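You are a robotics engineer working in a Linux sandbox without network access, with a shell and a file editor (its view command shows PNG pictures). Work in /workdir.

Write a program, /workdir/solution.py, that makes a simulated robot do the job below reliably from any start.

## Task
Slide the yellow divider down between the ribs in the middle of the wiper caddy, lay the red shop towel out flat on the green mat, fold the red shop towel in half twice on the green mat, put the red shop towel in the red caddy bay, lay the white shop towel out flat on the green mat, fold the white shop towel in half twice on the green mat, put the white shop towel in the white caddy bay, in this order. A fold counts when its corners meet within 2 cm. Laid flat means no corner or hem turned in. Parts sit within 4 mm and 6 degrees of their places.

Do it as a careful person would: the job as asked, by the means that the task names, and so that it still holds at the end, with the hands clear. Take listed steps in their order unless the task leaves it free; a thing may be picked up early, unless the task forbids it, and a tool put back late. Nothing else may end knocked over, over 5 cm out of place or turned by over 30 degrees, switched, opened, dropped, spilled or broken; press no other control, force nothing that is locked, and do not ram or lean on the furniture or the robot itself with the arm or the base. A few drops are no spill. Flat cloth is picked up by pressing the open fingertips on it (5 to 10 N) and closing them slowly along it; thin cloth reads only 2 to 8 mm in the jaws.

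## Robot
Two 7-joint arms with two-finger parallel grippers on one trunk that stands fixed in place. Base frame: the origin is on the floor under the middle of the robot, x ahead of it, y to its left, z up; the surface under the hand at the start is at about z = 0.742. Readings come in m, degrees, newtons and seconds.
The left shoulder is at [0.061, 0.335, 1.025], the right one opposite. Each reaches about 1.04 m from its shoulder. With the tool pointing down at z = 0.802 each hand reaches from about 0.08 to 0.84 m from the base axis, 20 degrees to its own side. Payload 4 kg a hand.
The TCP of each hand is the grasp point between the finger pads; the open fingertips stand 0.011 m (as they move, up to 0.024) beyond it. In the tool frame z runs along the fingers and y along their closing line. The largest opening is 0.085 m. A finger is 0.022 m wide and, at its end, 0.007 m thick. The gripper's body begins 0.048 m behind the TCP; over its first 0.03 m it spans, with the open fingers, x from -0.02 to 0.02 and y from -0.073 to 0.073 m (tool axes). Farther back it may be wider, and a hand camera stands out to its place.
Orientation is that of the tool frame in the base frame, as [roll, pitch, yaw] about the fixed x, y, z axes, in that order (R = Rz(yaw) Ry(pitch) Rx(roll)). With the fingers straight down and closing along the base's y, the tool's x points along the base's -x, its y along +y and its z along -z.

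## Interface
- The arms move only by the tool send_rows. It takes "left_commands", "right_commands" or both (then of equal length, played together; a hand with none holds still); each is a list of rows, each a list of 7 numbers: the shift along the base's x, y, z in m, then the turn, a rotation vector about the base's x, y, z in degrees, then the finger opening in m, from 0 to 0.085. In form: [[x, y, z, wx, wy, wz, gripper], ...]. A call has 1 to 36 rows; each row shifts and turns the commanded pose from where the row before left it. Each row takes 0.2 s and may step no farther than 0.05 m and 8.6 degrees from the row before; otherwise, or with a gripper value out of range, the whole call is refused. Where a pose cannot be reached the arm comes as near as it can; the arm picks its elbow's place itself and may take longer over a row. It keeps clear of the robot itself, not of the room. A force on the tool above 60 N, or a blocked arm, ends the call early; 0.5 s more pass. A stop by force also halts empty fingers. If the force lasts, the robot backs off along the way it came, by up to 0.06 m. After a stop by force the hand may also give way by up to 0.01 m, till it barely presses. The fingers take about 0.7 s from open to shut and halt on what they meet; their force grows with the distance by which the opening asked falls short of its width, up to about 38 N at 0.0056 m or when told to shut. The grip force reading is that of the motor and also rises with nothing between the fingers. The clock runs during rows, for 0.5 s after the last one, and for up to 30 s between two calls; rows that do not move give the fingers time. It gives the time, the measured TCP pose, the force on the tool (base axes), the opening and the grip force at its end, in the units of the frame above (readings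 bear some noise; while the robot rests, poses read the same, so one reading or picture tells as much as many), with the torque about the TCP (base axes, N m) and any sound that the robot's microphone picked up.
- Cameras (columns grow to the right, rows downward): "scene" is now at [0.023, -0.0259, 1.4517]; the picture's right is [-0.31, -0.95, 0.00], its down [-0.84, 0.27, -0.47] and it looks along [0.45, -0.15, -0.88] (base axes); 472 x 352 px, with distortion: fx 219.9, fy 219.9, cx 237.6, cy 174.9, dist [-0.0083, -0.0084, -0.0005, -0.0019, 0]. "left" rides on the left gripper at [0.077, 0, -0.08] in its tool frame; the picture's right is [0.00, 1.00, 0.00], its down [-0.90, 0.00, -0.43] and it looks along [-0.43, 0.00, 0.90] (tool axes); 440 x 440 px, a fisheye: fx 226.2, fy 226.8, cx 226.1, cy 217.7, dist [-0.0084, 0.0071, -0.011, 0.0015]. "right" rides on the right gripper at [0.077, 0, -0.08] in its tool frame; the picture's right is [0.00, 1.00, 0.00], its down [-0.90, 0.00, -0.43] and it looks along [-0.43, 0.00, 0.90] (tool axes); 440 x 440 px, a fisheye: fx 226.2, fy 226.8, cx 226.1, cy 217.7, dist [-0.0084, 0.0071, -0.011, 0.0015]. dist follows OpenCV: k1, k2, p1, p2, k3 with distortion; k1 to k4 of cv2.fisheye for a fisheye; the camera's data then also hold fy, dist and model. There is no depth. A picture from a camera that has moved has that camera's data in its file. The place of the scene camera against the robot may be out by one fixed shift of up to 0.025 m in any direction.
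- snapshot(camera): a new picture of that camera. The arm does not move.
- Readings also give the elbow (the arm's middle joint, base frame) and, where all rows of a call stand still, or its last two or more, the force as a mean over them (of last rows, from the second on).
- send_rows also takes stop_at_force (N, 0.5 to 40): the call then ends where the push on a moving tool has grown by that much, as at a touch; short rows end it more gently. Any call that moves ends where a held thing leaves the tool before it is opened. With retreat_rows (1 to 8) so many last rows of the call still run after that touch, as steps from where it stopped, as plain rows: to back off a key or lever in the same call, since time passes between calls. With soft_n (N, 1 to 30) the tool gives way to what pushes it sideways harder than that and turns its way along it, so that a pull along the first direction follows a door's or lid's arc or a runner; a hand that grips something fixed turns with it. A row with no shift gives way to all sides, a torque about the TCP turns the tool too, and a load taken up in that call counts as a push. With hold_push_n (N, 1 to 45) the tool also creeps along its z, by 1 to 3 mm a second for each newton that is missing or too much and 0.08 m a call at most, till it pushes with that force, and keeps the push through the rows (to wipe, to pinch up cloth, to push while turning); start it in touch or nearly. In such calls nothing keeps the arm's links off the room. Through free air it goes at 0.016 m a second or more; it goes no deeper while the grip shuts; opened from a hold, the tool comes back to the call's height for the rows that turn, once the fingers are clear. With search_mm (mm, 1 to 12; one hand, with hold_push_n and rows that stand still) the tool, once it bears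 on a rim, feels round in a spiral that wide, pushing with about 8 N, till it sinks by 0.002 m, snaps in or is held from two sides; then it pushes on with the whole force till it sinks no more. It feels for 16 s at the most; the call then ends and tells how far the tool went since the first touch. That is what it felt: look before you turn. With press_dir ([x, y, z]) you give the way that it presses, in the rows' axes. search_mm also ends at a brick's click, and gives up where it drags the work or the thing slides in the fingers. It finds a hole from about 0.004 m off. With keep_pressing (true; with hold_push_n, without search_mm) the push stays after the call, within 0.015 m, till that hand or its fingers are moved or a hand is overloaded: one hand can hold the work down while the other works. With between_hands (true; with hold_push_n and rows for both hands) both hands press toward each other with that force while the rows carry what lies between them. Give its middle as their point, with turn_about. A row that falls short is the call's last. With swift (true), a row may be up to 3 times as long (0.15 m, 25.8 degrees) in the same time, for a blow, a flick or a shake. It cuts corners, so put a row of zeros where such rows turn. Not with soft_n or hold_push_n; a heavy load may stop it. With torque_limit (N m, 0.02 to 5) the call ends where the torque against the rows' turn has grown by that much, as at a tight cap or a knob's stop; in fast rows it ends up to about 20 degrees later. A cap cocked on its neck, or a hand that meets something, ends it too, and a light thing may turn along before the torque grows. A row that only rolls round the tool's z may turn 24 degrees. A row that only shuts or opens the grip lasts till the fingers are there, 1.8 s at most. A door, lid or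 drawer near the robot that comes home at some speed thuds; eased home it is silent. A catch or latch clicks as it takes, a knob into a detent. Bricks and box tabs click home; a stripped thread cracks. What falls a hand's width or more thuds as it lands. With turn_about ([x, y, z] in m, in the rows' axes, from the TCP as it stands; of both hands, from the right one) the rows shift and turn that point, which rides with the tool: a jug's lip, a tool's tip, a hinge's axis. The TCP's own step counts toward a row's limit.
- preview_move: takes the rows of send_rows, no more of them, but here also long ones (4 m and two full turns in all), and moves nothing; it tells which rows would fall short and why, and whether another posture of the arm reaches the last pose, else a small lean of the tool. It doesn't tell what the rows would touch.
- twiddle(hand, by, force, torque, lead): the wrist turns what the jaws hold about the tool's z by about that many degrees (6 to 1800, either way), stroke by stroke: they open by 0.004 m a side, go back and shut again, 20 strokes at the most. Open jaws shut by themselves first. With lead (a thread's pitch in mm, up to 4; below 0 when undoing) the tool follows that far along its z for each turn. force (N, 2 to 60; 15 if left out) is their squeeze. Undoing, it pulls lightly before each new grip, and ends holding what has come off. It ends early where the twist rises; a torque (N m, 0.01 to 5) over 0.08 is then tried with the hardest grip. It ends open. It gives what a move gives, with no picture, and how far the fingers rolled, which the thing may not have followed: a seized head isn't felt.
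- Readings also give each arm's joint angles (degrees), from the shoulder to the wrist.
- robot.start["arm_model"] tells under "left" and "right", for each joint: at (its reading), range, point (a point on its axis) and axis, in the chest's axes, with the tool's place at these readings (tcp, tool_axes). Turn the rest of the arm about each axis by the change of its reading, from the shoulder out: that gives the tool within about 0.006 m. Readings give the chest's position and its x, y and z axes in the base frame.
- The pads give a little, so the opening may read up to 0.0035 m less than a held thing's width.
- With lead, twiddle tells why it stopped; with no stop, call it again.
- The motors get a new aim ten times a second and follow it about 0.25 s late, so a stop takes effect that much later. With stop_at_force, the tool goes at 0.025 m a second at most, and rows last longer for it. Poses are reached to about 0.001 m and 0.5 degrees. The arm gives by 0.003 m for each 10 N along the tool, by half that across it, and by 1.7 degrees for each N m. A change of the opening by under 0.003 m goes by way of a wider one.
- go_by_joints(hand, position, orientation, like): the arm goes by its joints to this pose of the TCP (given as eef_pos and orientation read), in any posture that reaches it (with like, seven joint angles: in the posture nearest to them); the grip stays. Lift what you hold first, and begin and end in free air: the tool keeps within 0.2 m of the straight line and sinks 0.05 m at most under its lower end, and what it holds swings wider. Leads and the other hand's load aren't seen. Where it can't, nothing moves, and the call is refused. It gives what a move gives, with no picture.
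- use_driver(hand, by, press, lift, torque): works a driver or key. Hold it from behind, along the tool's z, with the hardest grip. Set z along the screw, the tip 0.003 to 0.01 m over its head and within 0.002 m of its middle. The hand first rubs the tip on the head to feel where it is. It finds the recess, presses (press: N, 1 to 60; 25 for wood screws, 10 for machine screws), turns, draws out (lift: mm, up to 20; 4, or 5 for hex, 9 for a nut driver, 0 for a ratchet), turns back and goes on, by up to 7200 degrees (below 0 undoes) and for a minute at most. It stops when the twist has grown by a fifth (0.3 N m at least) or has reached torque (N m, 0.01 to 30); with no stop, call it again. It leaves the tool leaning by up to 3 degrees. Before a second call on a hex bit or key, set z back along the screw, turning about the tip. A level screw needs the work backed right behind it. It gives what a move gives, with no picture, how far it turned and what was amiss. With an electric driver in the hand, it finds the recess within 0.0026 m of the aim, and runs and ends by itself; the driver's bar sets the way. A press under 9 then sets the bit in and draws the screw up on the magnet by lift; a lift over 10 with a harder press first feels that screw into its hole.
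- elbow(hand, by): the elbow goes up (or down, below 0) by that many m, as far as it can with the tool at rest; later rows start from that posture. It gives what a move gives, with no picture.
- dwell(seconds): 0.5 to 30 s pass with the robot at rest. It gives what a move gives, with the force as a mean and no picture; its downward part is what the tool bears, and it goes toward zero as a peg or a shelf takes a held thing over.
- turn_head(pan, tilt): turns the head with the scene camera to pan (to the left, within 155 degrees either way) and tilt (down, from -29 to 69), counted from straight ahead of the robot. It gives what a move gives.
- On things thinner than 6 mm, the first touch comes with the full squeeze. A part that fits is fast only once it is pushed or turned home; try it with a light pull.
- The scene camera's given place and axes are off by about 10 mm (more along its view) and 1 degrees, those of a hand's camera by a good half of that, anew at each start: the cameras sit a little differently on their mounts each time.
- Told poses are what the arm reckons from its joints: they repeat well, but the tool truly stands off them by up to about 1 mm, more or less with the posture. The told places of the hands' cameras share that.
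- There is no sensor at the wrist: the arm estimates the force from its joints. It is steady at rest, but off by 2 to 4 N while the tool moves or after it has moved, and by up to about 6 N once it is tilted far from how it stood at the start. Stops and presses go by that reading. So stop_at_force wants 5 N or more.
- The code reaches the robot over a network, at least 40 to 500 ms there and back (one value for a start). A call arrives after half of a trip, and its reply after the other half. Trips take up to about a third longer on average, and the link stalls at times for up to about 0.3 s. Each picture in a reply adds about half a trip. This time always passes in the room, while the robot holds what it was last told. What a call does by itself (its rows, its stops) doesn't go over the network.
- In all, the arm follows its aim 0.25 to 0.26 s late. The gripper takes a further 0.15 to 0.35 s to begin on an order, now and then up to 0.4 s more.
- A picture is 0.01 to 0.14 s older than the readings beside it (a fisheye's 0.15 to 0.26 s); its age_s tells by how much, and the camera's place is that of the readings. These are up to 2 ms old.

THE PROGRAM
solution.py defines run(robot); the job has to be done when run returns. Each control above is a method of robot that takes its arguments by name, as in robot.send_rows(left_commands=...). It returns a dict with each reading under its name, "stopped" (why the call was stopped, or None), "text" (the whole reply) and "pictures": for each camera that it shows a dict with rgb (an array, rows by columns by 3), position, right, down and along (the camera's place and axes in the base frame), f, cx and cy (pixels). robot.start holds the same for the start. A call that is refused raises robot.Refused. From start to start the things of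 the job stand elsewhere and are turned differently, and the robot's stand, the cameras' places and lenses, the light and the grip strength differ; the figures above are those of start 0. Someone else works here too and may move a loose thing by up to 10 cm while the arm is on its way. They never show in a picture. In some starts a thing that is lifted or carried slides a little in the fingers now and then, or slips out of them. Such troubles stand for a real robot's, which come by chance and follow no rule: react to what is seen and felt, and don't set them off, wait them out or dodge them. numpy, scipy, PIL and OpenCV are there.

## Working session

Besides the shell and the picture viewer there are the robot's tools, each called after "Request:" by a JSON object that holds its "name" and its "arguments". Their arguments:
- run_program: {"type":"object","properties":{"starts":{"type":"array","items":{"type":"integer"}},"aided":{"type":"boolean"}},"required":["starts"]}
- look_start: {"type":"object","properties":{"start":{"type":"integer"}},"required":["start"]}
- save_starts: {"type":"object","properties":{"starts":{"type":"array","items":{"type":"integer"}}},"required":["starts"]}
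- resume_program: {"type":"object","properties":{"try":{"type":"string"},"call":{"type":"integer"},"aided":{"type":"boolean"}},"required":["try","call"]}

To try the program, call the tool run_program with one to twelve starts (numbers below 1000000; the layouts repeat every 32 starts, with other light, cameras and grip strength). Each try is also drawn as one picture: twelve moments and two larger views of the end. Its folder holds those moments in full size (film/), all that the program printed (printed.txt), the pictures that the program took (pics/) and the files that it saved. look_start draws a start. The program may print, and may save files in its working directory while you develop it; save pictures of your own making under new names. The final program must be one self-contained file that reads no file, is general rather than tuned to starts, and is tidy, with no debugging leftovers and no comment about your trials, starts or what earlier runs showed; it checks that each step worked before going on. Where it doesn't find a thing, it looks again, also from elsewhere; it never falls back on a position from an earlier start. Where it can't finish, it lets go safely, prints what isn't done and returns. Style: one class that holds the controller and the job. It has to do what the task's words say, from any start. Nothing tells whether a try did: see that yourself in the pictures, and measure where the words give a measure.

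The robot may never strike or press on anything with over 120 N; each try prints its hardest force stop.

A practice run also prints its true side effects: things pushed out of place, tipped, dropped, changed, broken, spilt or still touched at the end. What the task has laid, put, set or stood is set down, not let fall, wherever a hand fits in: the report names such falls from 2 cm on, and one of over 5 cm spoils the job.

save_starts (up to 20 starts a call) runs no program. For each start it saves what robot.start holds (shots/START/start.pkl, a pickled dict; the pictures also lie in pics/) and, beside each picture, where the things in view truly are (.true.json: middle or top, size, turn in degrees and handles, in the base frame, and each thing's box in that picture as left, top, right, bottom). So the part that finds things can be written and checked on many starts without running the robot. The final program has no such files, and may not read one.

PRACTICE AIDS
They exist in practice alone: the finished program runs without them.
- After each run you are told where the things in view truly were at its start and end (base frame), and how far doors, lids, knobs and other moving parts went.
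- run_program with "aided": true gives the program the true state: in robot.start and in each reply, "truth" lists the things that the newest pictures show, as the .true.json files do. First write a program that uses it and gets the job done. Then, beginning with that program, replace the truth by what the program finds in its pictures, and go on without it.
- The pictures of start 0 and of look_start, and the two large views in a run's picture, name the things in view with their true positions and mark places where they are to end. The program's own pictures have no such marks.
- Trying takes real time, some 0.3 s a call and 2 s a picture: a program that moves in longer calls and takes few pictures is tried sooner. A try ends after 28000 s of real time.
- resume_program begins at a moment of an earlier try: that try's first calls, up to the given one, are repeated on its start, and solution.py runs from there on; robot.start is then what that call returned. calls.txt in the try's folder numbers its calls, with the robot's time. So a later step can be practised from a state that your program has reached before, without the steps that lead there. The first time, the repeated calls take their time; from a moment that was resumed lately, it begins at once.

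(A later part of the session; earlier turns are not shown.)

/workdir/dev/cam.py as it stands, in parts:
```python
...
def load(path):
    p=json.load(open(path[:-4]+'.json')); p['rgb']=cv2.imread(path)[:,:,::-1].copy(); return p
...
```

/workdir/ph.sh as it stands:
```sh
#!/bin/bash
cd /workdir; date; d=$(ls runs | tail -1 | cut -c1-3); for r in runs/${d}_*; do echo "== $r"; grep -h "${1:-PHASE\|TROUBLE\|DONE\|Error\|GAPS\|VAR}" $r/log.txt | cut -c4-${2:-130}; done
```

View /workdir/pics/m.png

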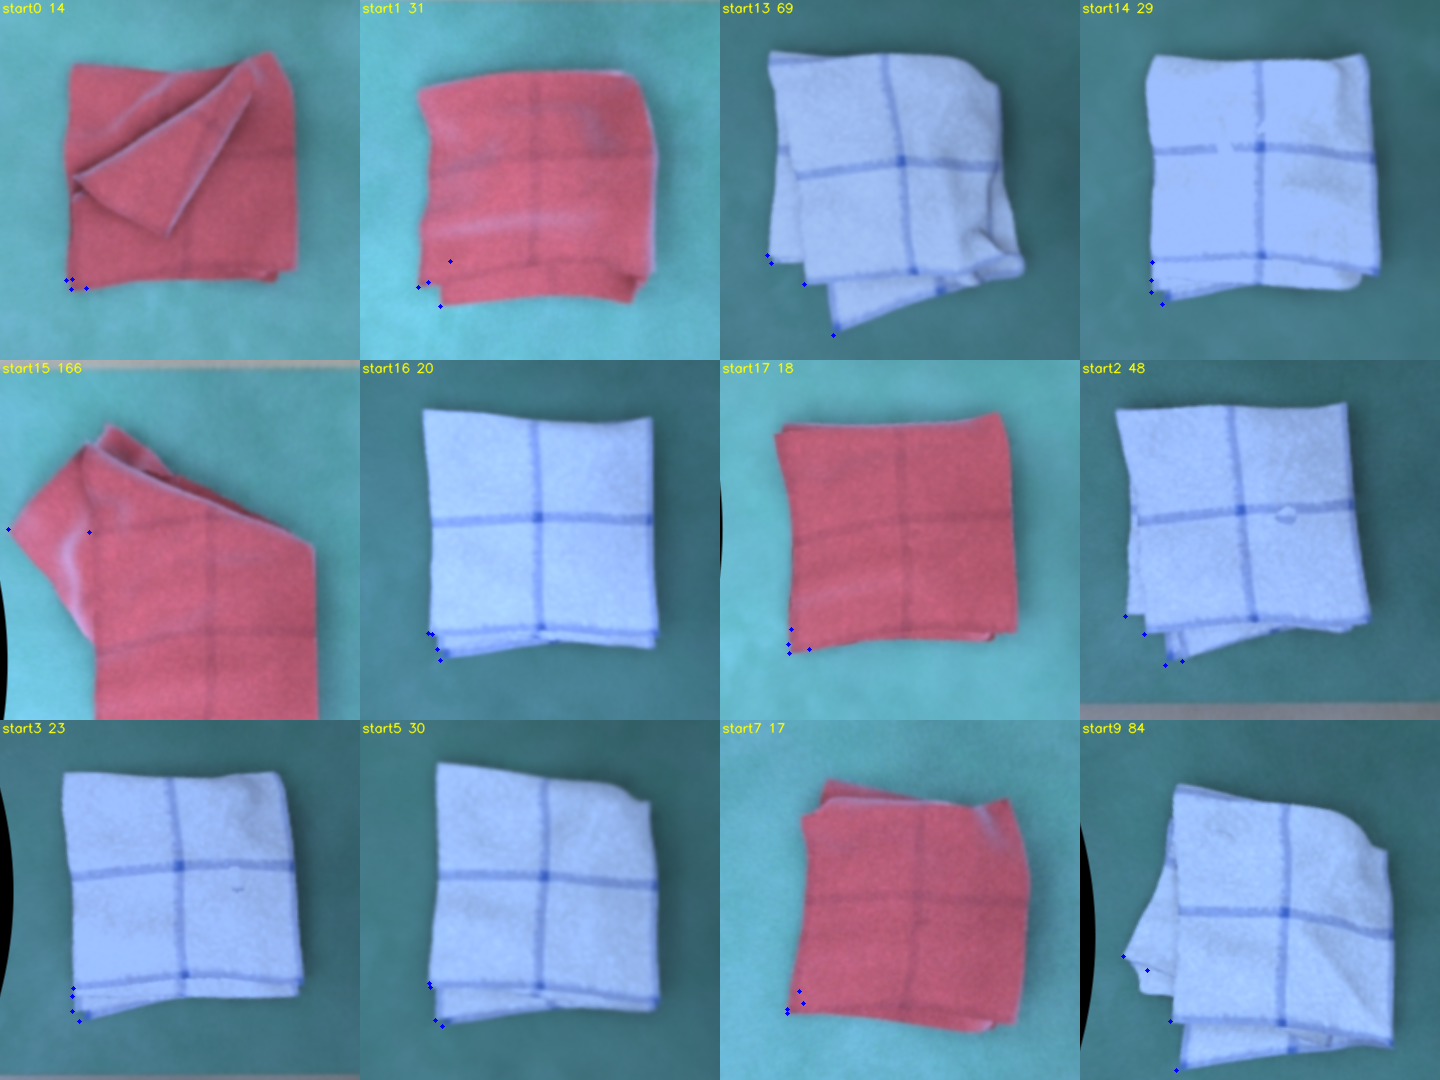

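```bash
cd /workdir && ./ph.sh 'PHASE F\|PHASE pinched\|PHASE hanging\|PHASE flat\|VAR {' 150 | sed 's/PHASE //'
```

```text
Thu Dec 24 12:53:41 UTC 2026
== runs/095_start0
VAR {'UNTWIST': (1.8, 1.8), 'HEM_OVERLAP': 0.006}
flat red t 143.9 sides [302. 296. 296. 298.] diag [427. 416.] z [1. 1. 1. 2.] top 0.749 open 0.99
flat red t 158.2 sides [297. 294. 297. 296.] diag [413. 424.] z [1. 1. 1. 2.] top 0.75 open 0.98
F1 max 5 x [ -1  -1   4  -1] y [-150 -148 148 150] z [  5   4   1   2] at [439 -112] top 0.755 0.52 gap 85.1 85.1
pinched max 259 x [-11 -14  14  12] y [-130 -126 126 128] z [  4   3   1   2] at [434 -104] top 0.768 0.43 gap 2.1 2.1
hanging max 25 x [  4   4  -0  -8] y [ -9  -5   3  12] z [ 30  28  26  34] at [454  79] top 0.919 0.1 gap 2.1 2.1
F2 max 14 x [ -2   4   2  -4] y [ -8   1   5   2] z [  1   1   2   4] at [452 -12] top 0.77 0.26 gap 85.1 84.7
== runs/095_start1
VAR {'UNTWIST': (1.8, 3.5), 'HEM_OVERLAP': 0.006}
flat red t 146.7 sides [302. 293. 292. 296.] diag [423. 413.] z [1. 1. 5. 3.] top 0.75 open 0.98
flat red t 160.4 sides [296. 288. 296. 294.] diag [408. 422.] z [1. 1. 5. 3.] top 0.749 open 0.97
F1 max 8 x [ -6  -2   3   6] y [-148 -152 147 154] z [  3   1   1   2] at [445 -58] top 0.759 0.52 gap 85.1 85.1
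pinched max 261 x [ -6  -2  -2  10] y [-120 -132 123 129] z [  2   1   1   3] at [448 -60] top 0.78 0.42 gap 2.0 2.3
hanging max 43 x [ 18   0 -16  -3] y [-17  -8   6  20] z [ 35  31  45  35] at [477  70] top 0.922 0.11 gap 2.0 2.0
F2 max 31 x [ 15   1 -15  -2] y [-11   4  -4  11] z [  0   1   1   1] at [472 -22] top 0.773 0.26 gap 85.1 85.1
== runs/095_start13
VAR {'UNTWIST': (1.8, 1.8), 'HEM_OVERLAP': 0.008}
flat white t 140.6 sides [296. 298. 297. 299.] diag [424. 418.] z [1. 1. 1. 1.] top 0.751 open 1.0
flat white t 140.6 sides [296. 298. 297. 299.] diag [424. 418.] z [1. 1. 1. 1.] top 0.751 open 1.0
F1 max 6 x [ -2   2   0  -0] y [-152 -146 150 148] z [  1   1   1   1] at [440 -48] top 0.755 0.52 gap 84.8 85.3
pinched max 278 x [-30   8  14   6] y [-100 -148 130 118] z [  1   1   1   1] at [438 -40] top 0.768 0.46 gap 0.8 1.9
pinched max 271 x [-30   8  20   1] y [-86 -142 129 100] z [  1   1   1   1] at [433 -37] top 0.772 0.45 gap 2.4 1.9
hanging max 62 x [-29  10  20  -1] y [-14 -12   7  18] z [ 62  27  30  65] at [442  82] top 0.924 0.1 gap 2.4 1.9
F2 max 69 x [-34  14  19   0] y [-26  15  18  -7] z [  1   1   2   1] at [445 -21] top 0.768 0.29 gap 85.3 85.3
== runs/095_start14
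VAR {'UNTWIST': (1.8, 1.8), 'HEM_OVERLAP': 0.006}
flat white t 165.3 sides [295. 288. 291. 302.] diag [424. 407.] z [1. 3. 1. 1.] top 0.75 open 0.98
flat white t 177.9 sides [293. 296. 290. 299.] diag [414. 419.] z [1. 3. 1. 1.] top 0.75 open 0.97
F1 max 4 x [  1   1  -1  -0] y [-150 -148 148 152] z [  1   1   1   1] at [438 -20] top 0.754 0.51 gap 85.3 85.3
pinched max 266 x [  2   2  -3  -1] y [-133 -130 129 133] z [  2   1   1   1] at [440 -19] top 0.77 0.45 gap 2.0 1.5
hanging max 49 x [-16  -9   5  20] y [-19  -9  15  14] z [ 33  32  33  39] at [459 105] top 0.923 0.1 gap 2.0 1.5
F2 max 29 x [-13  -5   3  15] y [ -5   2   2   1] z [  1   3   3   3] at [456  11] top 0.769 0.26 gap 85.3 85.3
== runs/095_start15
VAR {'UNTWIST': (1.8, 3.5), 'HEM_OVERLAP': 0.008}
flat red t 145.2 sides [300. 295. 292. 293.] diag [423. 412.] z [1. 1. 1. 4.] top 0.75 open 0.97
flat red t 159.3 sides [295. 292. 296. 296.] diag [411. 423.] z [1. 1. 1. 3.] top 0.749 open 0.98
F1 max 13 x [ -6  -4  10  -2] y [-153 -146 153 147] z [  1   1   1   2] at [444 -112] top 0.756 0.51 gap 85.3 85.3
pinched max 273 x [-11  -2  12   0] y [-125 -138 135 128] z [  1   1   1   2] at [446 -109] top 0.765 0.45 gap 2.0 1.5
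hanging max 154 x [-52  74  43 -66] y [  2 -40  22  16] z [ 34   1  -1  33] at [514  80] top 0.921 0.16 gap 2.0 1.5
F2 max 166 x [-76  74  76 -76] y [-23 -10  44 -11] z [  1   1   1   1] at [528   4] top 0.785 0.34 gap 84.8 85.3
== runs/095_start16
VAR {'UNTWIST': (1.8, 3.5), 'HEM_OVERLAP': 0.008}
flat white t 142.2 sides [290. 298. 295. 300.] diag [424. 412.] z [1. 5. 1. 1.] top 0.75 open 1.0
flat white t 155.0 sides [292. 297. 291. 299.] diag [417. 417.] z [ 1. 11.  1.  1.] top 0.753 open 0.98
F1 max 3 x [  0  -1   0   1] y [-151 -148 148 150] z [  1   1   1   1] at [439 -47] top 0.754 0.52 gap 84.7 85.1
pinched max 260 x [  2   8  -6  -4] y [-126 -130 127 130] z [  1   1   1   1] at [438 -49] top 0.76 0.45 gap 3.5 3.3
hanging max 25 x [ -9  -2   8   4] y [-11  -4   7   8] z [ 27  29  26  34] at [457  80] top 0.917 0.07 gap 3.3 3.3
F2 max 20 x [-10  -4   8   6] y [ -4  -2   4   1] z [  1   3   2   3] at [456 -11] top 0.756 0.28 gap 84.7 85.1
== runs/095_start17
VAR {'UNTWIST': (1.8, 1.8), 'HEM_OVERLAP': 0.006}
flat red t 154.8 sides [300. 289. 292. 301.] diag [424. 412.] z [1. 1. 2. 3.] top 0.751 open 1.0
flat red t 169.0 sides [294. 287. 296. 297.] diag [407. 423.] z [1. 1. 2. 3.] top 0.75 open 0.96
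F1 max 5 x [  0   4   0  -4] y [-151 -148 148 150] z [  6   4   1   2] at [440 -34] top 0.755 0.52 gap 84.7 85.1
pinched max 270 x [ -4  -2   4   2] y [-135 -132 131 135] z [  4   2   1   2] at [442 -32] top 0.768 0.44 gap 2.5 2.1
hanging max 31 x [  2   9  -3  -7] y [-14  -8   7  16] z [ 33  27  29  35] at [452  77] top 0.92 0.11 gap 2.1 2.1
F2 max 18 x [ -3  10  -0  -6] y [-10   2   4   3] z [  1   1   1   3] at [454 -10] top 0.771 0.26 gap 85.1 85.1
== runs/095_start2
VAR {'UNTWIST': (1.8, 3.5), 'HEM_OVERLAP': 0.006}
flat white t 148.6 sides [293. 292. 291. 299.] diag [419. 412.] z [1. 4. 1. 2.] top 0.751 open 0.99
flat white t 148.6 sides [293. 292. 291. 299.] diag [419. 412.] z [1. 4. 1. 2.] top 0.751 open 0.99
F1 max 15 x [  0  -0   4  -4] y [-154 -139 148 146] z [  1   1   2   3] at [442 -47] top 0.756 0.5 gap 84.8 85.1
pinched max 262 x [  3   5   2 -10] y [-128 -120 134 116] z [  1   1   3   2] at [441 -48] top 0.767 0.44 gap 2.9 2.3
hanging max 47 x [ -9  -7  17  -2] y [-20 -14  19  14] z [ 30  47  23  44] at [451  73] top 0.917 0.08 gap 2.3 2.3
F2 max 48 x [-14 -11  19   7] y [ -8 -18  20   6] z [  1   4   3   3] at [443 -26] top 0.762 0.28 gap 84.8 85.1
== runs/095_start3
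VAR {'UNTWIST': (1.8, 1.8), 'HEM_OVERLAP': 0.008}
flat white t 162.5 sides [298. 300. 296. 303.] diag [429. 418.] z [1. 1. 1. 1.] top 0.748 open 1.0
flat white t 177.1 sides [297. 301. 295. 300.] diag [420. 424.] z [1. 1. 1. 1.] top 0.748 open 1.0
F1 max 4 x [ -1   2   0  -1] y [-151 -149 149 152] z [  1   1   1   2] at [438 -50] top 0.754 0.52 gap 84.8 85.3
pinched max 254 x [  1   2  -1  -2] y [-127 -127 127 127] z [  1   1   1   2] at [434 -48] top 0.766 0.45 gap 2.4 1.6
hanging max 28 x [-11  -3   4   9] y [ -9 -10  10  10] z [ 31  28  32  36] at [454  82] top 0.92 0.11 gap 2.4 1.6
F2 max 23 x [-12  -4   6  10] y [ -4   2   2   0] z [  1   3   3   4] at [450 -14] top 0.76 0.27 gap 85.3 84.8
== runs/095_start5
VAR {'UNTWIST': (1.8, 3.5), 'HEM_OVERLAP': 0.006}
flat white t 153.7 sides [291. 294. 295. 298.] diag [423. 410.] z [1. 3. 1. 1.] top 0.75 open 1.0
flat white t 166.8 sides [295. 299. 295. 297.] diag [415. 423.] z [1. 6. 1. 1.] top 0.748 open 0.99
F1 max 4 x [ -1  -1   3  -0] y [-150 -147 147 150] z [  1   1   1   1] at [441 -49] top 0.754 0.52 gap 84.7 85.3
pinched max 262 x [  1   7  -3  -5] y [-128 -132 129 130] z [  1   1   1   1] at [442 -51] top 0.762 0.44 gap 3.1 2.0
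hanging max 34 x [-15 -12  15  11] y [ -8  -6   8   6] z [ 27  26  27  31] at [464  80] top 0.917 0.08 gap 3.1 2.0
F2 max 30 x [-15 -11  14  11] y [ -6  -0   4   2] z [  1   3   3   3] at [460 -12] top 0.767 0.28 gap 85.3 85.3
== runs/095_start7
VAR {'UNTWIST': (1.8, 1.8), 'HEM_OVERLAP': 0.008}
flat red t 176.6 sides [303. 295. 291. 299.] diag [424. 416.] z [1. 1. 5. 3.] top 0.751 open 1.0
flat red t 193.8 sides [297. 293. 295. 296.] diag [413. 423.] z [1. 1. 5. 3.] top 0.751 open 0.99
F1 max 6 x [ -6  -1   4   4] y [-150 -150 146 152] z [  6   5   1   2] at [444 -58] top 0.759 0.51 gap 85.1 85.1
pinched max 269 x [ -7  -2   2   8] y [-133 -133 130 136] z [  5   4   1   2] at [449 -59] top 0.766 0.44 gap 2.3 1.9
hanging max 20 x [ -2   3   1  -2] y [ -8  -6   2  12] z [ 29  28  27  31] at [469  84] top 0.92 0.1 gap 2.3 1.9
F2 max 17 x [  1   9  -3  -6] y [ -6  -3   5   5] z [  1   1   1   3] at [472 -11] top 0.777 0.26 gap 85.1 85.1
== runs/095_start9
VAR {'UNTWIST': (1.8, 3.5), 'HEM_OVERLAP': 0.008}
flat white t 240.4 sides [293. 298. 297. 300.] diag [428. 412.] z [1. 7. 1. 1.] top 0.751 open 1.0
flat white t 255.2 sides [297. 302. 296. 301.] diag [423. 423.] z [1. 5. 1. 5.] top 0.749 open 1.0
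F1 max 8 x [ -1   1   1  -1] y [-154 -146 150 150] z [  2   1   3   5] at [441 -48] top 0.755 0.52 gap 85.2 85.2
pinched max 282 x [-13  11   4  -1] y [-127 -141 141 127] z [  1   1   4   4] at [446 -47] top 0.763 0.46 gap 1.6 1.9
hanging max 90 x [-40  17  33 -10] y [-22 -22  24  22] z [ 31   1   5  40] at [478  86] top 0.912 0.1 gap 1.6 1.9
F2 max 84 x [-44  23  32 -11] y [-14   4  20 -10] z [  1   1   8   4] at [484   0] top 0.773 0.3 gap 85.2 84.8
```

```bash
cd /workdir && for d in 091 094 095; do for r in runs/${d}_*; do if grep -q 'PHASE taken' $r/log.txt; then echo "== $r"; grep -h 'PHASE F2\|PHASE taken\|PHASE lifted\|PHASE hung\|PHASE in \|PHASE relaid\|PHASE stowed\|VAR grip' $r/log.txt | cut -c4-150 | sed 's/PHASE //; s/ top / /'; fi; done; done; cat dev/f2v.py
```

```text
== runs/091_start0
F2 max 17 x [  1   8  -2  -8] y [ -7   4   2   0] z [  1   1   1   2] at [452 -10] 0.772 0.28 gap 85.1 85.1
taken max 16 x [  1   8  -2  -7] y [ -6   4   2  -1] z [  1   1   1   2] at [453 -10] 0.788 0.24 gap 85.1 2.4
lifted max 66 x [ 19   1   8 -28] y [-16  -8   4  20] z [ 26  28  28  55] at [469 -58] 0.927 0.09 gap 85.1 2.4
hung max 68 x [ 19   0   9 -28] y [-16 -14   8  22] z [ 25  28  27  54] at [565 -324] 0.927 0.1 gap 85.1 2.4
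in max 46 x [ 11   6  13 -29] y [  0   5   7 -12] z [  3   3   5   3] at [562 -408] 0.801 0.25 gap 85.1 2.4
stowed max 45 x [ 10   6  12 -28] y [ -0   5   7 -11] z [  3   3   6   3] at [562 -407] 0.785 0.28 gap 85.1 85.1
== runs/091_start1
F2 max 20 x [ -0  10  -2  -8] y [ -7   5   4  -1] z [  1   1   1   2] at [454 -11] 0.782 0.28 gap 85.1 84.8
taken max 20 x [  0  10  -2  -8] y [ -6   6   4  -3] z [  1   1   1   2] at [454  -9] 0.776 0.25 gap 85.1 2.3
lifted max 34 x [  0  11   0 -11] y [-13  -5   4  15] z [ 30  30  29  45] at [459 -80] 0.923 0.09 gap 85.1 2.3
hung max 37 x [  2  10   0 -12] y [-15  -3   1  16] z [ 29  29  28  44] at [556 -292] 0.922 0.09 gap 85.1 2.3
in max 22 x [  0   8   2 -10] y [  2   3   5  -9] z [  3   3   3   3] at [544 -360] 0.775 0.25 gap 85.1 2.3
stowed max 22 x [  0   8   2 -10] y [  2   3   5  -9] z [  3   3   3   3] at [544 -360] 0.774 0.26 gap 85.1 84.8
== runs/091_start15
F2 max 21 x [ -4  10   0  -6] y [-10   4   4   2] z [  1   1   1   1] at [453 -12] 0.771 0.26 gap 84.8 85.3
taken max 21 x [ -4  10   0  -6] y [-10   5   3   2] z [  1   1   1   1] at [452 -15] 0.789 0.23 gap 84.8 2.4
lifted max 38 x [ -8  -2  14  -3] y [-24   8   8   8] z [ 33  29  29  36] at [469 -78] 0.928 0.09 gap 84.8 2.4
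hung max 38 x [ -9  -2  15  -3] y [-22   6   7  10] z [ 33  29  28  35] at [610 -333] 0.928 0.08 gap 84.8 2.4
in max 30 x [-10  -2  17  -5] y [ -6  -3   6   2] z [  3   4   4   4] at [605 -410] 0.794 0.23 gap 84.8 2.4
stowed max 29 x [-10  -2  17  -5] y [ -5  -2   6   2] z [  3   4   4   4] at [606 -409] 0.774 0.27 gap 84.8 85.3
== runs/091_start23
F2 max 18 x [  2   5  -4  -2] y [-10   7   7  -4] z [  1   1   1   4] at [456 -15] 0.777 0.28 gap 85.3 85.3
taken max 16 x [  2   4  -4  -2] y [ -8   8   7  -6] z [  1   1   1   4] at [456 -10] 0.78 0.25 gap 85.3 2.0
lifted max 48 x [ 14  -4 -14   3] y [-23  -5   7  21] z [ 38  36  44  53] at [443 -87] 0.922 0.11 gap 85.3 2.0
hung max 38 x [ 10   2 -12   2] y [-12 -10   2  22] z [ 37  36  43  52] at [538 -404] 0.922 0.11 gap 85.3 2.0
in max 21 x [  4  -4 -10  10] y [  0   6   0  -6] z [  3   3   3   6] at [522 -472] 0.782 0.26 gap 85.3 2.0
stowed max 21 x [  4  -5 -10  10] y [  0   4   0  -6] z [  3   3   3   6] at [521 -472] 0.781 0.27 gap 85.3 85.3
== runs/091_start5
F2 max 20 x [-10  -7   8   9] y [ -4  -0   4  -0] z [  6   6   5   6] at [457 -10] 0.761 0.28 gap 85.3 84.7
taken max 19 x [-10  -6   6   8] y [  0   4   2  -6] z [  5   5   5   5] at [450 -12] 0.773 0.23 gap 85.3 2.4
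lifted max 59 x [ -3   7  -5   1] y [-26 -14  16  24] z [ 35  33  57  67] at [444 -64] 0.932 0.09 gap 85.3 2.4
hung max 52 x [ -2   8  -6   1] y [-21 -15  14  21] z [ 35  33  56  65] at [384 -231] 0.931 0.08 gap 85.3 2.4
in max 21 x [ -3   2  -2   4] y [  8  10  -6 -12] z [  8   8   6   6] at [378 -324] 0.778 0.24 gap 85.3 2.4
stowed max 21 x [ -3   2  -2   4] y [  8  10  -6 -12] z [  8   8   5   6] at [378 -322] 0.765 0.27 gap 85.3 85.3
== runs/091_start7
F2 max 17 x [ -5   6   7  -7] y [ -8   4   4   2] z [  1   1   2   3] at [458 -12] 0.77 0.27 gap 85.1 85.1
taken max 19 x [ -5   7   8 -10] y [ -7   5   4  -1] z [  1   1   2   2] at [458  -6] 0.786 0.24 gap 85.1 1.9
lifted max 47 x [-14  12  19 -18] y [-15  -2  14   3] z [ 28   1  12  28] at [473 -63] 0.917 0.08 gap 85.1 1.9
hung max 51 x [-15  15  21 -21] y [-20   7  12   1] z [ 26   1   9  26] at [665 -267] 0.916 0.08 gap 85.1 1.9
in max 54 x [-10  18  18 -26] y [-14  15  11 -12] z [  3  22  13   3] at [654 -342] 0.791 0.28 gap 85.1 1.9
stowed max 54 x [-10  18  18 -26] y [-14  15  11 -12] z [  3  21  13   3] at [654 -342] 0.787 0.29 gap 85.1 84.7
== runs/094_start1
F2 max 39 x [  2  12  -2 -12] y [  1  20 -10 -12] z [  1   1   1   1] at [468 -33] 0.784 0.27 gap 85.1 85.1
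VAR grip (0.04, 0.007, 5.0, 14, 0.012, 1.0)
taken max 53 x [  4  16  -2 -18] y [  4  22  -8 -19] z [  2   1   1   1] at [468 -27] 0.784 0.26 gap 85.1 2.3
relaid max 102 x [ 16  19  -0 -34] y [ 20  34  -0 -53] z [  2   1   1   1] at [451 -83] 0.779 0.28 gap 85.1 84.8
== runs/094_start13
F2 max 31 x [-13  -5  11   8] y [-10   4  10  -4] z [  4   3   2   4] at [443 -24] 0.765 0.27 gap 84.8 85.3
VAR grip (0.04, 0.007, 5.0, 14, 0.012, 1.0)
taken max 30 x [-14  -5  11   7] y [ -8   6   9  -7] z [  5   3   2   3] at [445 -15] 0.763 0.27 gap 84.8 1.9
relaid max 59 x [-37  20  21  -3] y [ -8  10   6  -8] z [  2   1   2   3] at [478 -56] 0.787 0.26 gap 84.8 85.3
== runs/094_start2
F2 max 26 x [-14  -2   4  10] y [ -8  12  -5   1] z [  1   3   6   5] at [450 -19] 0.777 0.26 gap 84.8 85.1
VAR grip (0.04, 0.007, 5.0, 14, 0.012, 1.0)
taken max 24 x [-14   0   4   9] y [ -6  12  -4  -2] z [  1   4   6   6] at [455 -12] 0.768 0.25 gap 84.8 2.3
relaid max 31 x [-14  -0   6   8] y [ -7  21  -9  -6] z [  1   3   7   9] at [450 -71] 0.762 0.28 gap 84.8 85.1
VAR grip (0.07, 0.008, 3.0, 14, 0.012, 1.0)
taken max 34 x [-13   0   4   9] y [ -6  24 -10  -8] z [  1   3   9   9] at [444 -76] 0.777 0.23 gap 84.8 3.6
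relaid max 32 x [-16  -8   8  15] y [ -2  17  -9  -5] z [  1   4  11   9] at [444 -89] 0.766 0.28 gap 84.8 85.1
VAR grip (0.05, 0.008, 8.0, 10, 0.012, 1.0)
taken max 39 x [-16  -6   8  15] y [  0  20  -8 -12] z [  2   4  11   9] at [445 -70] 0.773 0.27 gap 84.8 2.3
relaid max 44 x [-24  -0  10  16] y [ -2  24  -4 -18] z [  4   6  10   8] at [456 -66] 0.776 0.29 gap 84.8 85.1
VAR grip (0.04, 0.007, 1.5, 14, 0.025, 1.1)
taken max 56 x [-24   0  10  14] y [  2  27  -2 -27] z [  5   5  11   7] at [454 -67] 0.774 0.27 gap 84.8 2.0
relaid max 78 x [-25  -0  10  16] y [  4  34   5 -42] z [ 12   2  12   8] at [453 -87] 0.775 0.29 gap 84.8 85.1
== runs/094_start5
F2 max 26 x [-16  -2   8   9] y [ -4  -0   4   0] z [  1   4   3   4] at [447 -24] 0.765 0.27 gap 85.3 85.3
VAR grip (0.055, 0.008, 3.5, 14, 0.012, 1.0)
taken max 30 x [-17  -1   9   8] y [ -6   2   8  -4] z [  1   4   4   4] at [450 -16] 0.785 0.22 gap 85.3 2.4
relaid max 43 x [-26   5  17   5] y [  1   1   7 -10] z [  2   3   4   3] at [460 -60] 0.775 0.28 gap 85.3 84.7
VAR grip (0.04, 0.007, 5.0, 14, 0.012, 1.0)
taken max 47 x [-29   4  18   8] y [  4   5   9 -18] z [  2   4   4   4] at [465 -53] 0.77 0.27 gap 85.3 2.4
relaid max 60 x [-34  -6  14  25] y [ -0   3   9 -11] z [  5   3   4   4] at [470 -60] 0.775 0.28 gap 85.3 85.3
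== runs/094_start7
F2 max 23 x [  5   9  -1 -14] y [ -7   1   3   3] z [  1   1   1   1] at [476  -8] 0.768 0.26 gap 85.1 85.1
VAR grip (0.07, 0.008, 3.0, 14, 0.012, 1.0)
taken max 23 x [  6  10  -2 -14] y [ -8   2   2   4] z [  1   1   1   1] at [474  -8] 0.789 0.21 gap 85.1 3.0
relaid max 20 x [  6   6   0 -13] y [ -4   0   2   2] z [  1   1   2   1] at [455 -71] 0.78 0.24 gap 85.1 85.1
VAR grip (0.05, 0.008, 8.0, 10, 0.012, 1.0)
taken max 19 x [  6   6   0 -12] y [ -4   0   2   2] z [  1   1   1   1] at [452 -74] 0.785 0.21 gap 85.1 3.0
relaid max 19 x [  2   7   2 -12] y [ -4  -1   2   2] z [  1   1   1   1] at [455 -76] 0.781 0.24 gap 85.1 85.1
VAR grip (0.04, 0.007, 1.5, 14, 0.025, 1.1)
taken max 21 x [  4   8   1 -13] y [ -3   0   1   1] z [  1   1   1   1] at [452 -75] 0.775 0.22 gap 85.1 3.0
stowed max 24 x [  6   4   2 -12] y [ 11  -3  -4  -3] z [  3   4   4   3] at [648 -356] 0.773 0.25 gap 85.1 85.1
== runs/095_start0
F2 max 14 x [ -2   4   2  -4] y [ -8   1   5   2] z [  1   1   2   4] at [452 -12] 0.77 0.26 gap 85.1 84.7
VAR grip (0.07, 0.008, 3.0, 14, 0.012, 1.0)
taken max 12 x [  0   2   0  -4] y [ -6   2   6  -0] z [  1   1   1   5] at [444 -14] 0.785 0.21 gap 85.1 2.8
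relaid max 49 x [ 24  -6  -6 -12] y [ 20  -8  -1 -12] z [  1   1   1   3] at [434 -80] 0.777 0.25 gap 85.1 85.1
== runs/095_start1
F2 max 31 x [ 15   1 -15  -2] y [-11   4  -4  11] z [  0   1   1   1] at [472 -22] 0.773 0.26 gap 85.1 85.1
VAR grip (0.06, 0.008, 8.0, 10, 0.012, 1.0)
taken max 29 x [ 15   3 -13  -5] y [ -8   7  -2   3] z [  0   1   1   3] at [479  -2] 0.771 0.22 gap 85.1 2.3
relaid max 38 x [  9  18 -16 -10] y [ -5  10  -7   2] z [  1   2   1   4] at [456 -60] 0.773 0.24 gap 85.1 85.1
== runs/095_start14
F2 max 29 x [-13  -5   3  15] y [ -5   2   2   1] z [  1   3   3   3] at [456  11] 0.769 0.26 gap 85.3 85.3
VAR grip (0.07, 0.012, 6.0, 10, 0.025, 1.0)
taken max 26 x [-12  -2   2  14] y [ -4   5   0  -1] z [  1   2   3   3] at [454  21] 0.778 0.22 gap 85.3 2.7
relaid max 36 x [ -8   1 -14  21] y [  4   7 -10  -1] z [  1   4   1   5] at [451 -11] 0.782 0.24 gap 85.3 84.8
== runs/095_start16
F2 max 20 x [-10  -4   8   6] y [ -4  -2   4   1] z [  1   3   2   3] at [456 -11] 0.756 0.28 gap 84.7 85.1
VAR grip (0.07, 0.012, 6.0, 10, 0.025, 1.0)
taken max 21 x [-11  -4   8   8] y [  0   2   7  -9] z [  1   4   4   4] at [467  25] 0.764 0.24 gap 84.7 3.5
relaid max 61 x [-21 -15  -3  40] y [ -1   1   7  -6] z [  1   4   3   5] at [462 -35] 0.769 0.26 gap 84.7 84.7
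== runs/095_start17
F2 max 18 x [ -3  10  -0  -6] y [-10   2   4   3] z [  1   1   1   3] at [454 -10] 0.771 0.26 gap 85.1 85.1
VAR grip (0.06, 0.008, 8.0, 10, 0.012, 1.0)
taken max 17 x [ -3   9  -1  -6] y [-10   2   4   2] z [  1   1   1   2] at [446   4] 0.783 0.23 gap 85.1 10.1
relaid max 31 x [  2   8   8 -18] y [  2   5   6 -12] z [  1   1   3   1] at [454 -51] 0.765 0.28 gap 85.1 85.1
VAR grip (0.07, 0.012, 6.0, 10, 0.025, 1.0)
taken max 35 x [  4   9   6 -19] y [  4   7   4 -14] z [  1   1   2   1] at [453 -40] 0.779 0.24 gap 85.1 2.5
relaid max 35 x [  5   6   5 -15] y [ 13   6  -4 -16] z [  1   2   2   1] at [449 -61] 0.761 0.27 gap 85.1 84.7
== runs/095_start3
F2 max 23 x [-12  -4   6  10] y [ -4   2   2   0] z [  1   3   3   4] at [450 -14] 0.76 0.27 gap 85.3 84.8
VAR grip (0.07, 0.008, 3.0, 14, 0.012, 1.0)
taken max 41 x [-16  -9   1  25] y [ -3   1   3  -1] z [  1   3   4   6] at [451 -10] 0.782 0.22 gap 85.3 4.8
relaid max 46 x [-18 -14   4  28] y [  3  -6   1   2] z [  1   3   8   8] at [454 -65] 0.774 0.25 gap 85.3 85.3
== runs/095_start5
F2 max 30 x [-15 -11  14  11] y [ -6  -0   4   2] z [  1   3   3   3] at [460 -12] 0.767 0.28 gap 85.3 85.3
VAR grip (0.07, 0.008, 3.0, 14, 0.012, 1.0)
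taken max 32 x [-17 -11  14  14] y [ -4   2   4  -1] z [  1   5   3   4] at [461  -8] 0.78 0.22 gap 85.3 5.4
relaid max 41 x [-19 -17  14  21] y [  5  -2  -2  -1] z [  1   4   4   5] at [459 -63] 0.776 0.27 gap 85.3 84.7
== runs/095_start7
F2 max 17 x [  1   9  -3  -6] y [ -6  -3   5   5] z [  1   1   1   3] at [472 -11] 0.777 0.26 gap 85.1 85.1
VAR grip (0.07, 0.012, 6.0, 10, 0.025, 1.0)
taken max 19 x [  2  10  -3  -9] y [ -4  -2   5   1] z [  1   1   1   3] at [472   7] 0.777 0.23 gap 85.1 9.5
relaid max 112 x [-11  31  31 -50] y [ -5   5  38 -39] z [  3   1   1   1] at [453 -42] 0.79 0.27 gap 85.1 85.1
import sys; sys.path.insert(0,'/workdir/dev')
from off import *
import re
ims=[];lab=[]
tag=sys.argv[2] if len(sys.argv)>2 else 'F2'
for d in sorted(glob.glob('runs/%s_*'%sys.argv[1])):
    for l in open(d+'/log.txt'):
        m=re.match(r'\[(\d+)\] shoot (\w+) look',l)
        if m: n=m
        m=re.match(r'\s+TRUTH seen (\w+)',l)
        if m: c=m.group(1)
        if 'PHASE '+tag in l:
            j,v=loadv(glob.glob(d+'/v%04d_*look*.pkl'%int(n.group(1)))[0])
            a=np.array(v['truth'][c+' shop towel']['own_corners']); m=a.mean(axis=0)[:2]-[-0.07,0.07]
            half=0.12; cell=0.24/360
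            rgb,seen,pl=j.top_view(v,m,half,MAT_Z+0.005,cell)
            im=np.ascontiguousarray(np.clip(rgb[::-1,::-1]*(1.3 if c=='red' else 0.85),0,255).astype(np.uint8)); size=im.shape[0]
            def px(p): return (int(round(size-1-(p[1]-m[1]+half)/cell)),int(round(size-1-(p[0]-m[0]+half)/cell)))
            for p in a: cv2.circle(im,px(p),2,(0,0,255),-1)
            ims.append(im); lab.append(d[9:]+' '+l.split()[3])
sheet(ims,4 if len(ims)<13 else 6,size=None if len(ims)<13 else 260,labels=lab)
```

```bash
cd /workdir && cat dev/raw.py; ls runs/095_start13/*.pkl | tail -12; grep -h 'middle_line\|hem_ahead' runs/095_*/log.txt | cut -c1-200; python3 dev/f2v.py 095 F1
```

```text
# raw.py COLS SIZE files... : the raw pictures side by side
import pickle,sys,numpy as np,cv2
from PIL import Image
cols,size=int(sys.argv[1]),int(sys.argv[2]); ims=[]
for f in sys.argv[3:]:
    v=pickle.load(open(f,'rb')); im=cv2.resize(np.ascontiguousarray(v['rgb']),(size,size),interpolation=cv2.INTER_AREA if size<440 else cv2.INTER_CUBIC)
    cv2.putText(im,f.split('start')[-1][:24],(5,15),0,0.5,(255,255,0),1); ims.append(im)
while len(ims)%cols: ims.append(ims[0]*0)
Image.fromarray(np.vstack([np.hstack(ims[i:i+cols]) for i in range(0,len(ims),cols)])).save('/workdir/pics/m.png')
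runs/095_start13/v0048_left_still_there.pkl
runs/095_start13/v0059_right_look.pkl
runs/095_start13/v0061_left_still_there.pkl
runs/095_start13/v0073_right_look.pkl
runs/095_start13/v0075_left_still_there.pkl
runs/095_start13/v0076_left_hem_ahead.pkl
runs/095_start13/v0078_left_squeeze.pkl
runs/095_start13/v0082_left_note.pkl
runs/095_start13/v0086_left_squeeze.pkl
runs/095_start13/v0089_left_note.pkl
runs/095_start13/v0092_right_note.pkl
runs/095_start13/v0099_right_look.pkl
   >> middle_line(<(442, 2)>) = (([ 0.4319 -0.1109], [ 0.5869 -0.1183]), 179.8555)
[82] shoot left hem_ahead
   >> hem_ahead([ 0.4382 -0.1116], [0.9994 0.0333]) = -0.0045
   >> middle_line(<(436, 2)>) = (([ 0.4333 -0.0554], [ 0.5875 -0.069 ]), 179.9670)
[81] shoot left hem_ahead
   >> hem_ahead([ 0.4394 -0.0565], [0.9976 0.0693]) = -0.0055
   >> middle_line(<(450, 2)>) = (([ 0.4357 -0.0522], [ 0.5882 -0.0366]), 181.0158)
[76] shoot left hem_ahead
   >> hem_ahead([ 0.4419 -0.051 ], [ 0.9988 -0.0497]) = 0.0000
   >> middle_line(<(448, 2)>) = (([ 0.4335 -0.0194], [ 0.5859 -0.0089]), 180.9254)
[86] shoot left hem_ahead
   >> hem_ahead([ 0.4399 -0.0185], [ 0.9997 -0.0255]) = -0.0065
   >> middle_line(<(444, 2)>) = (([ 0.4376 -0.112 ], [ 0.5888 -0.1208]), 178.8532)
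[82] shoot left hem_ahead
   >> hem_ahead([ 0.4448 -0.1127], [0.9999 0.0105]) = -0.0061
   >> middle_line(<(451, 2)>) = (([ 0.434  -0.0481], [ 0.5876 -0.0369]), 180.3477)
[81] shoot left hem_ahead
   >> hem_ahead([ 0.44   -0.0472], [ 0.9989 -0.0476]) = -0.0060
   >> middle_line(<(442, 2)>) = (([ 0.4322 -0.035 ], [ 0.5862 -0.038 ]), 180.5775)
[81] shoot left hem_ahead
   >> hem_ahead([ 0.4384 -0.0353], [0.9994 0.034 ]) = -0.0055
   >> middle_line(<(451, 2)>) = (([ 0.4387 -0.0509], [ 0.5891 -0.0368]), 181.0074)
[81] shoot left hem_ahead
   >> hem_ahead([ 0.4451 -0.0497], [ 0.9991 -0.0428]) = -0.0061
   >> middle_line(<(453, 2)>) = (([ 0.4327 -0.0518], [ 0.5865 -0.0388]), 181.2374)
[81] shoot left hem_ahead
   >> hem_ahead([ 0.4388 -0.0508], [ 0.9996 -0.0286]) = -0.0050
   >> middle_line(<(451, 2)>) = (([ 0.4375 -0.0499], [ 0.5896 -0.0401]), 180.0543)
[90] shoot left hem_ahead
   >> hem_ahead([ 0.4435 -0.0491], [ 0.9988 -0.0498]) = -0.0040
   >> middle_line(<(438, 2)>) = (([ 0.4346 -0.0575], [ 0.5887 -0.0664]), 179.5763)
[82] shoot left hem_ahead
   >> hem_ahead([ 0.441  -0.0582], [0.9994 0.0332]) = -0.0055
   >> middle_line(<(452, 2)>) = (([ 0.4357 -0.0501], [ 0.5876 -0.0373]), 180.8646)
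[109] shoot left hem_ahead
   >> hem_ahead([ 0.4417 -0.0491], [ 0.9992 -0.04  ]) = 0.0010
```

View /workdir/pics/m.png

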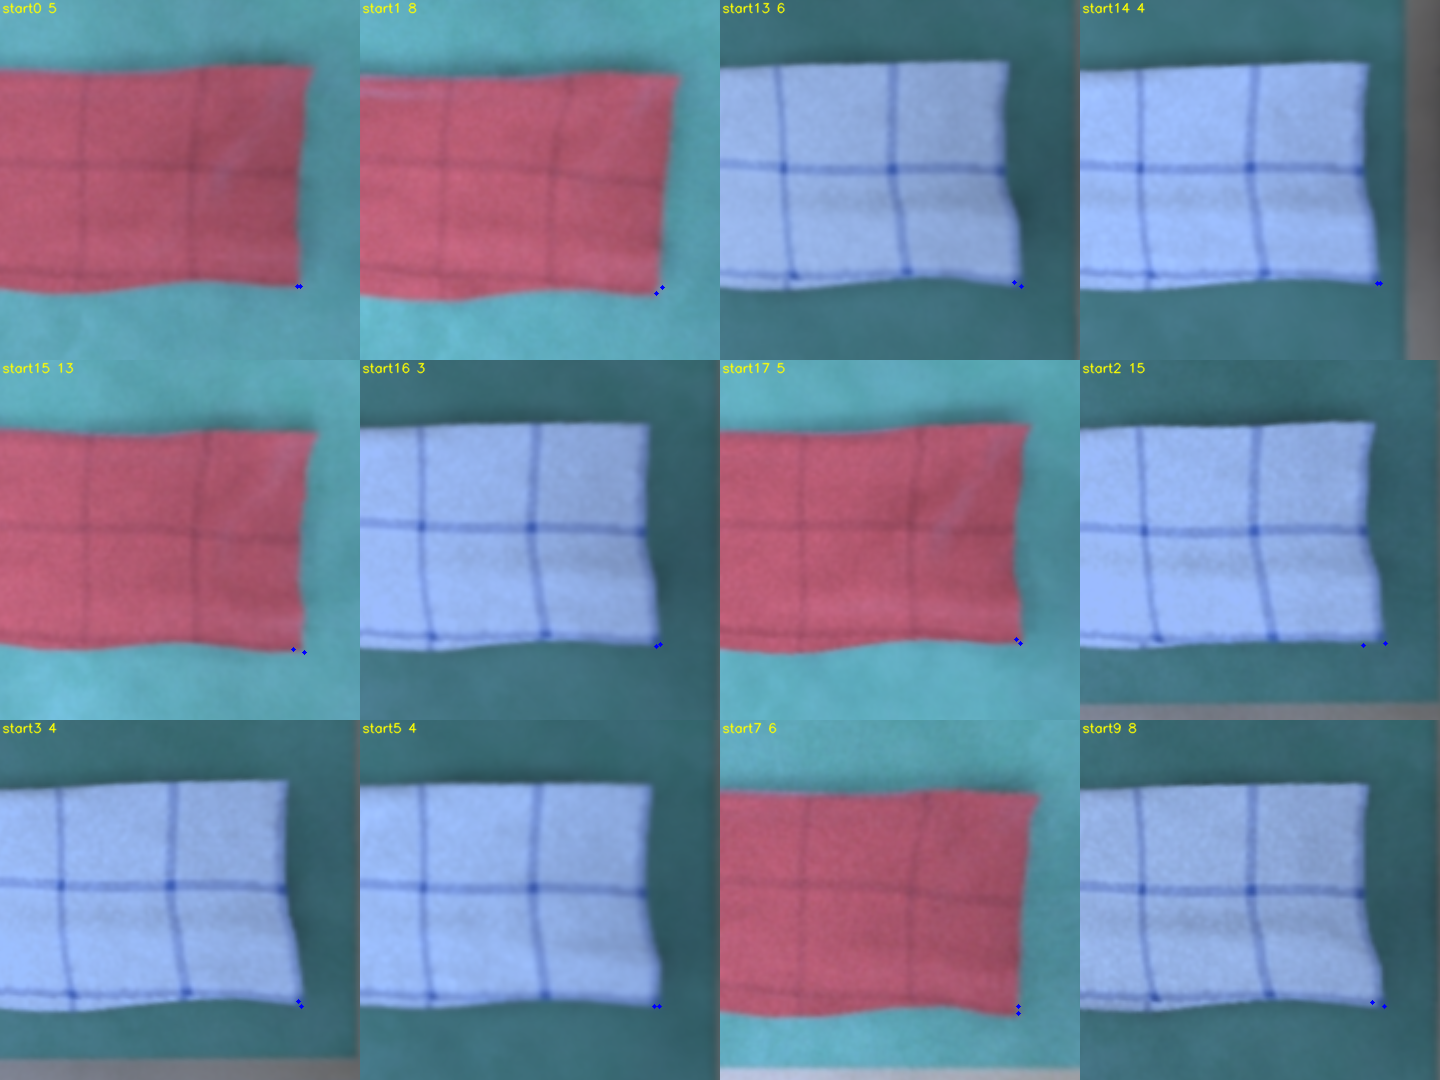

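```bash
cd /workdir && cat > dev/crop.py <<'E'
import pickle,sys,numpy as np,cv2
from PIL import Image
cols=int(sys.argv[1]); x0,x1,y0,y1=map(int,sys.argv[2].split(',')); k=float(sys.argv[3]); ims=[]
for f in sys.argv[4:]:
    v=pickle.load(open(f,'rb')); im=cv2.resize(np.ascontiguousarray(v['rgb'][y0:y1,x0:x1]),None,fx=k,fy=k,interpolation=cv2.INTER_CUBIC)
    cv2.putText(im,f.split('start')[-1][:24],(5,15),0,0.5,(255,255,0),1); ims.append(im)
while len(ims)%cols: ims.append(ims[0]*0)
Image.fromarray(np.vstack([np.hstack(ims[i:i+cols]) for i in range(0,len(ims),cols)])).save('/workdir/pics/m2.png')
E
L=""; for s in 13 9 15 2 3 16; do L="$L $(ls runs/095_start$s/*hem_ahead.pkl | head -1) $(ls runs/095_start$s/*left_squeeze.pkl | head -1) $(ls runs/095_start$s/*left_note.pkl | head -1)"; done; python3 dev/crop.py 3 106,346,170,310 1.9 $L
```

```text
(no output)
```

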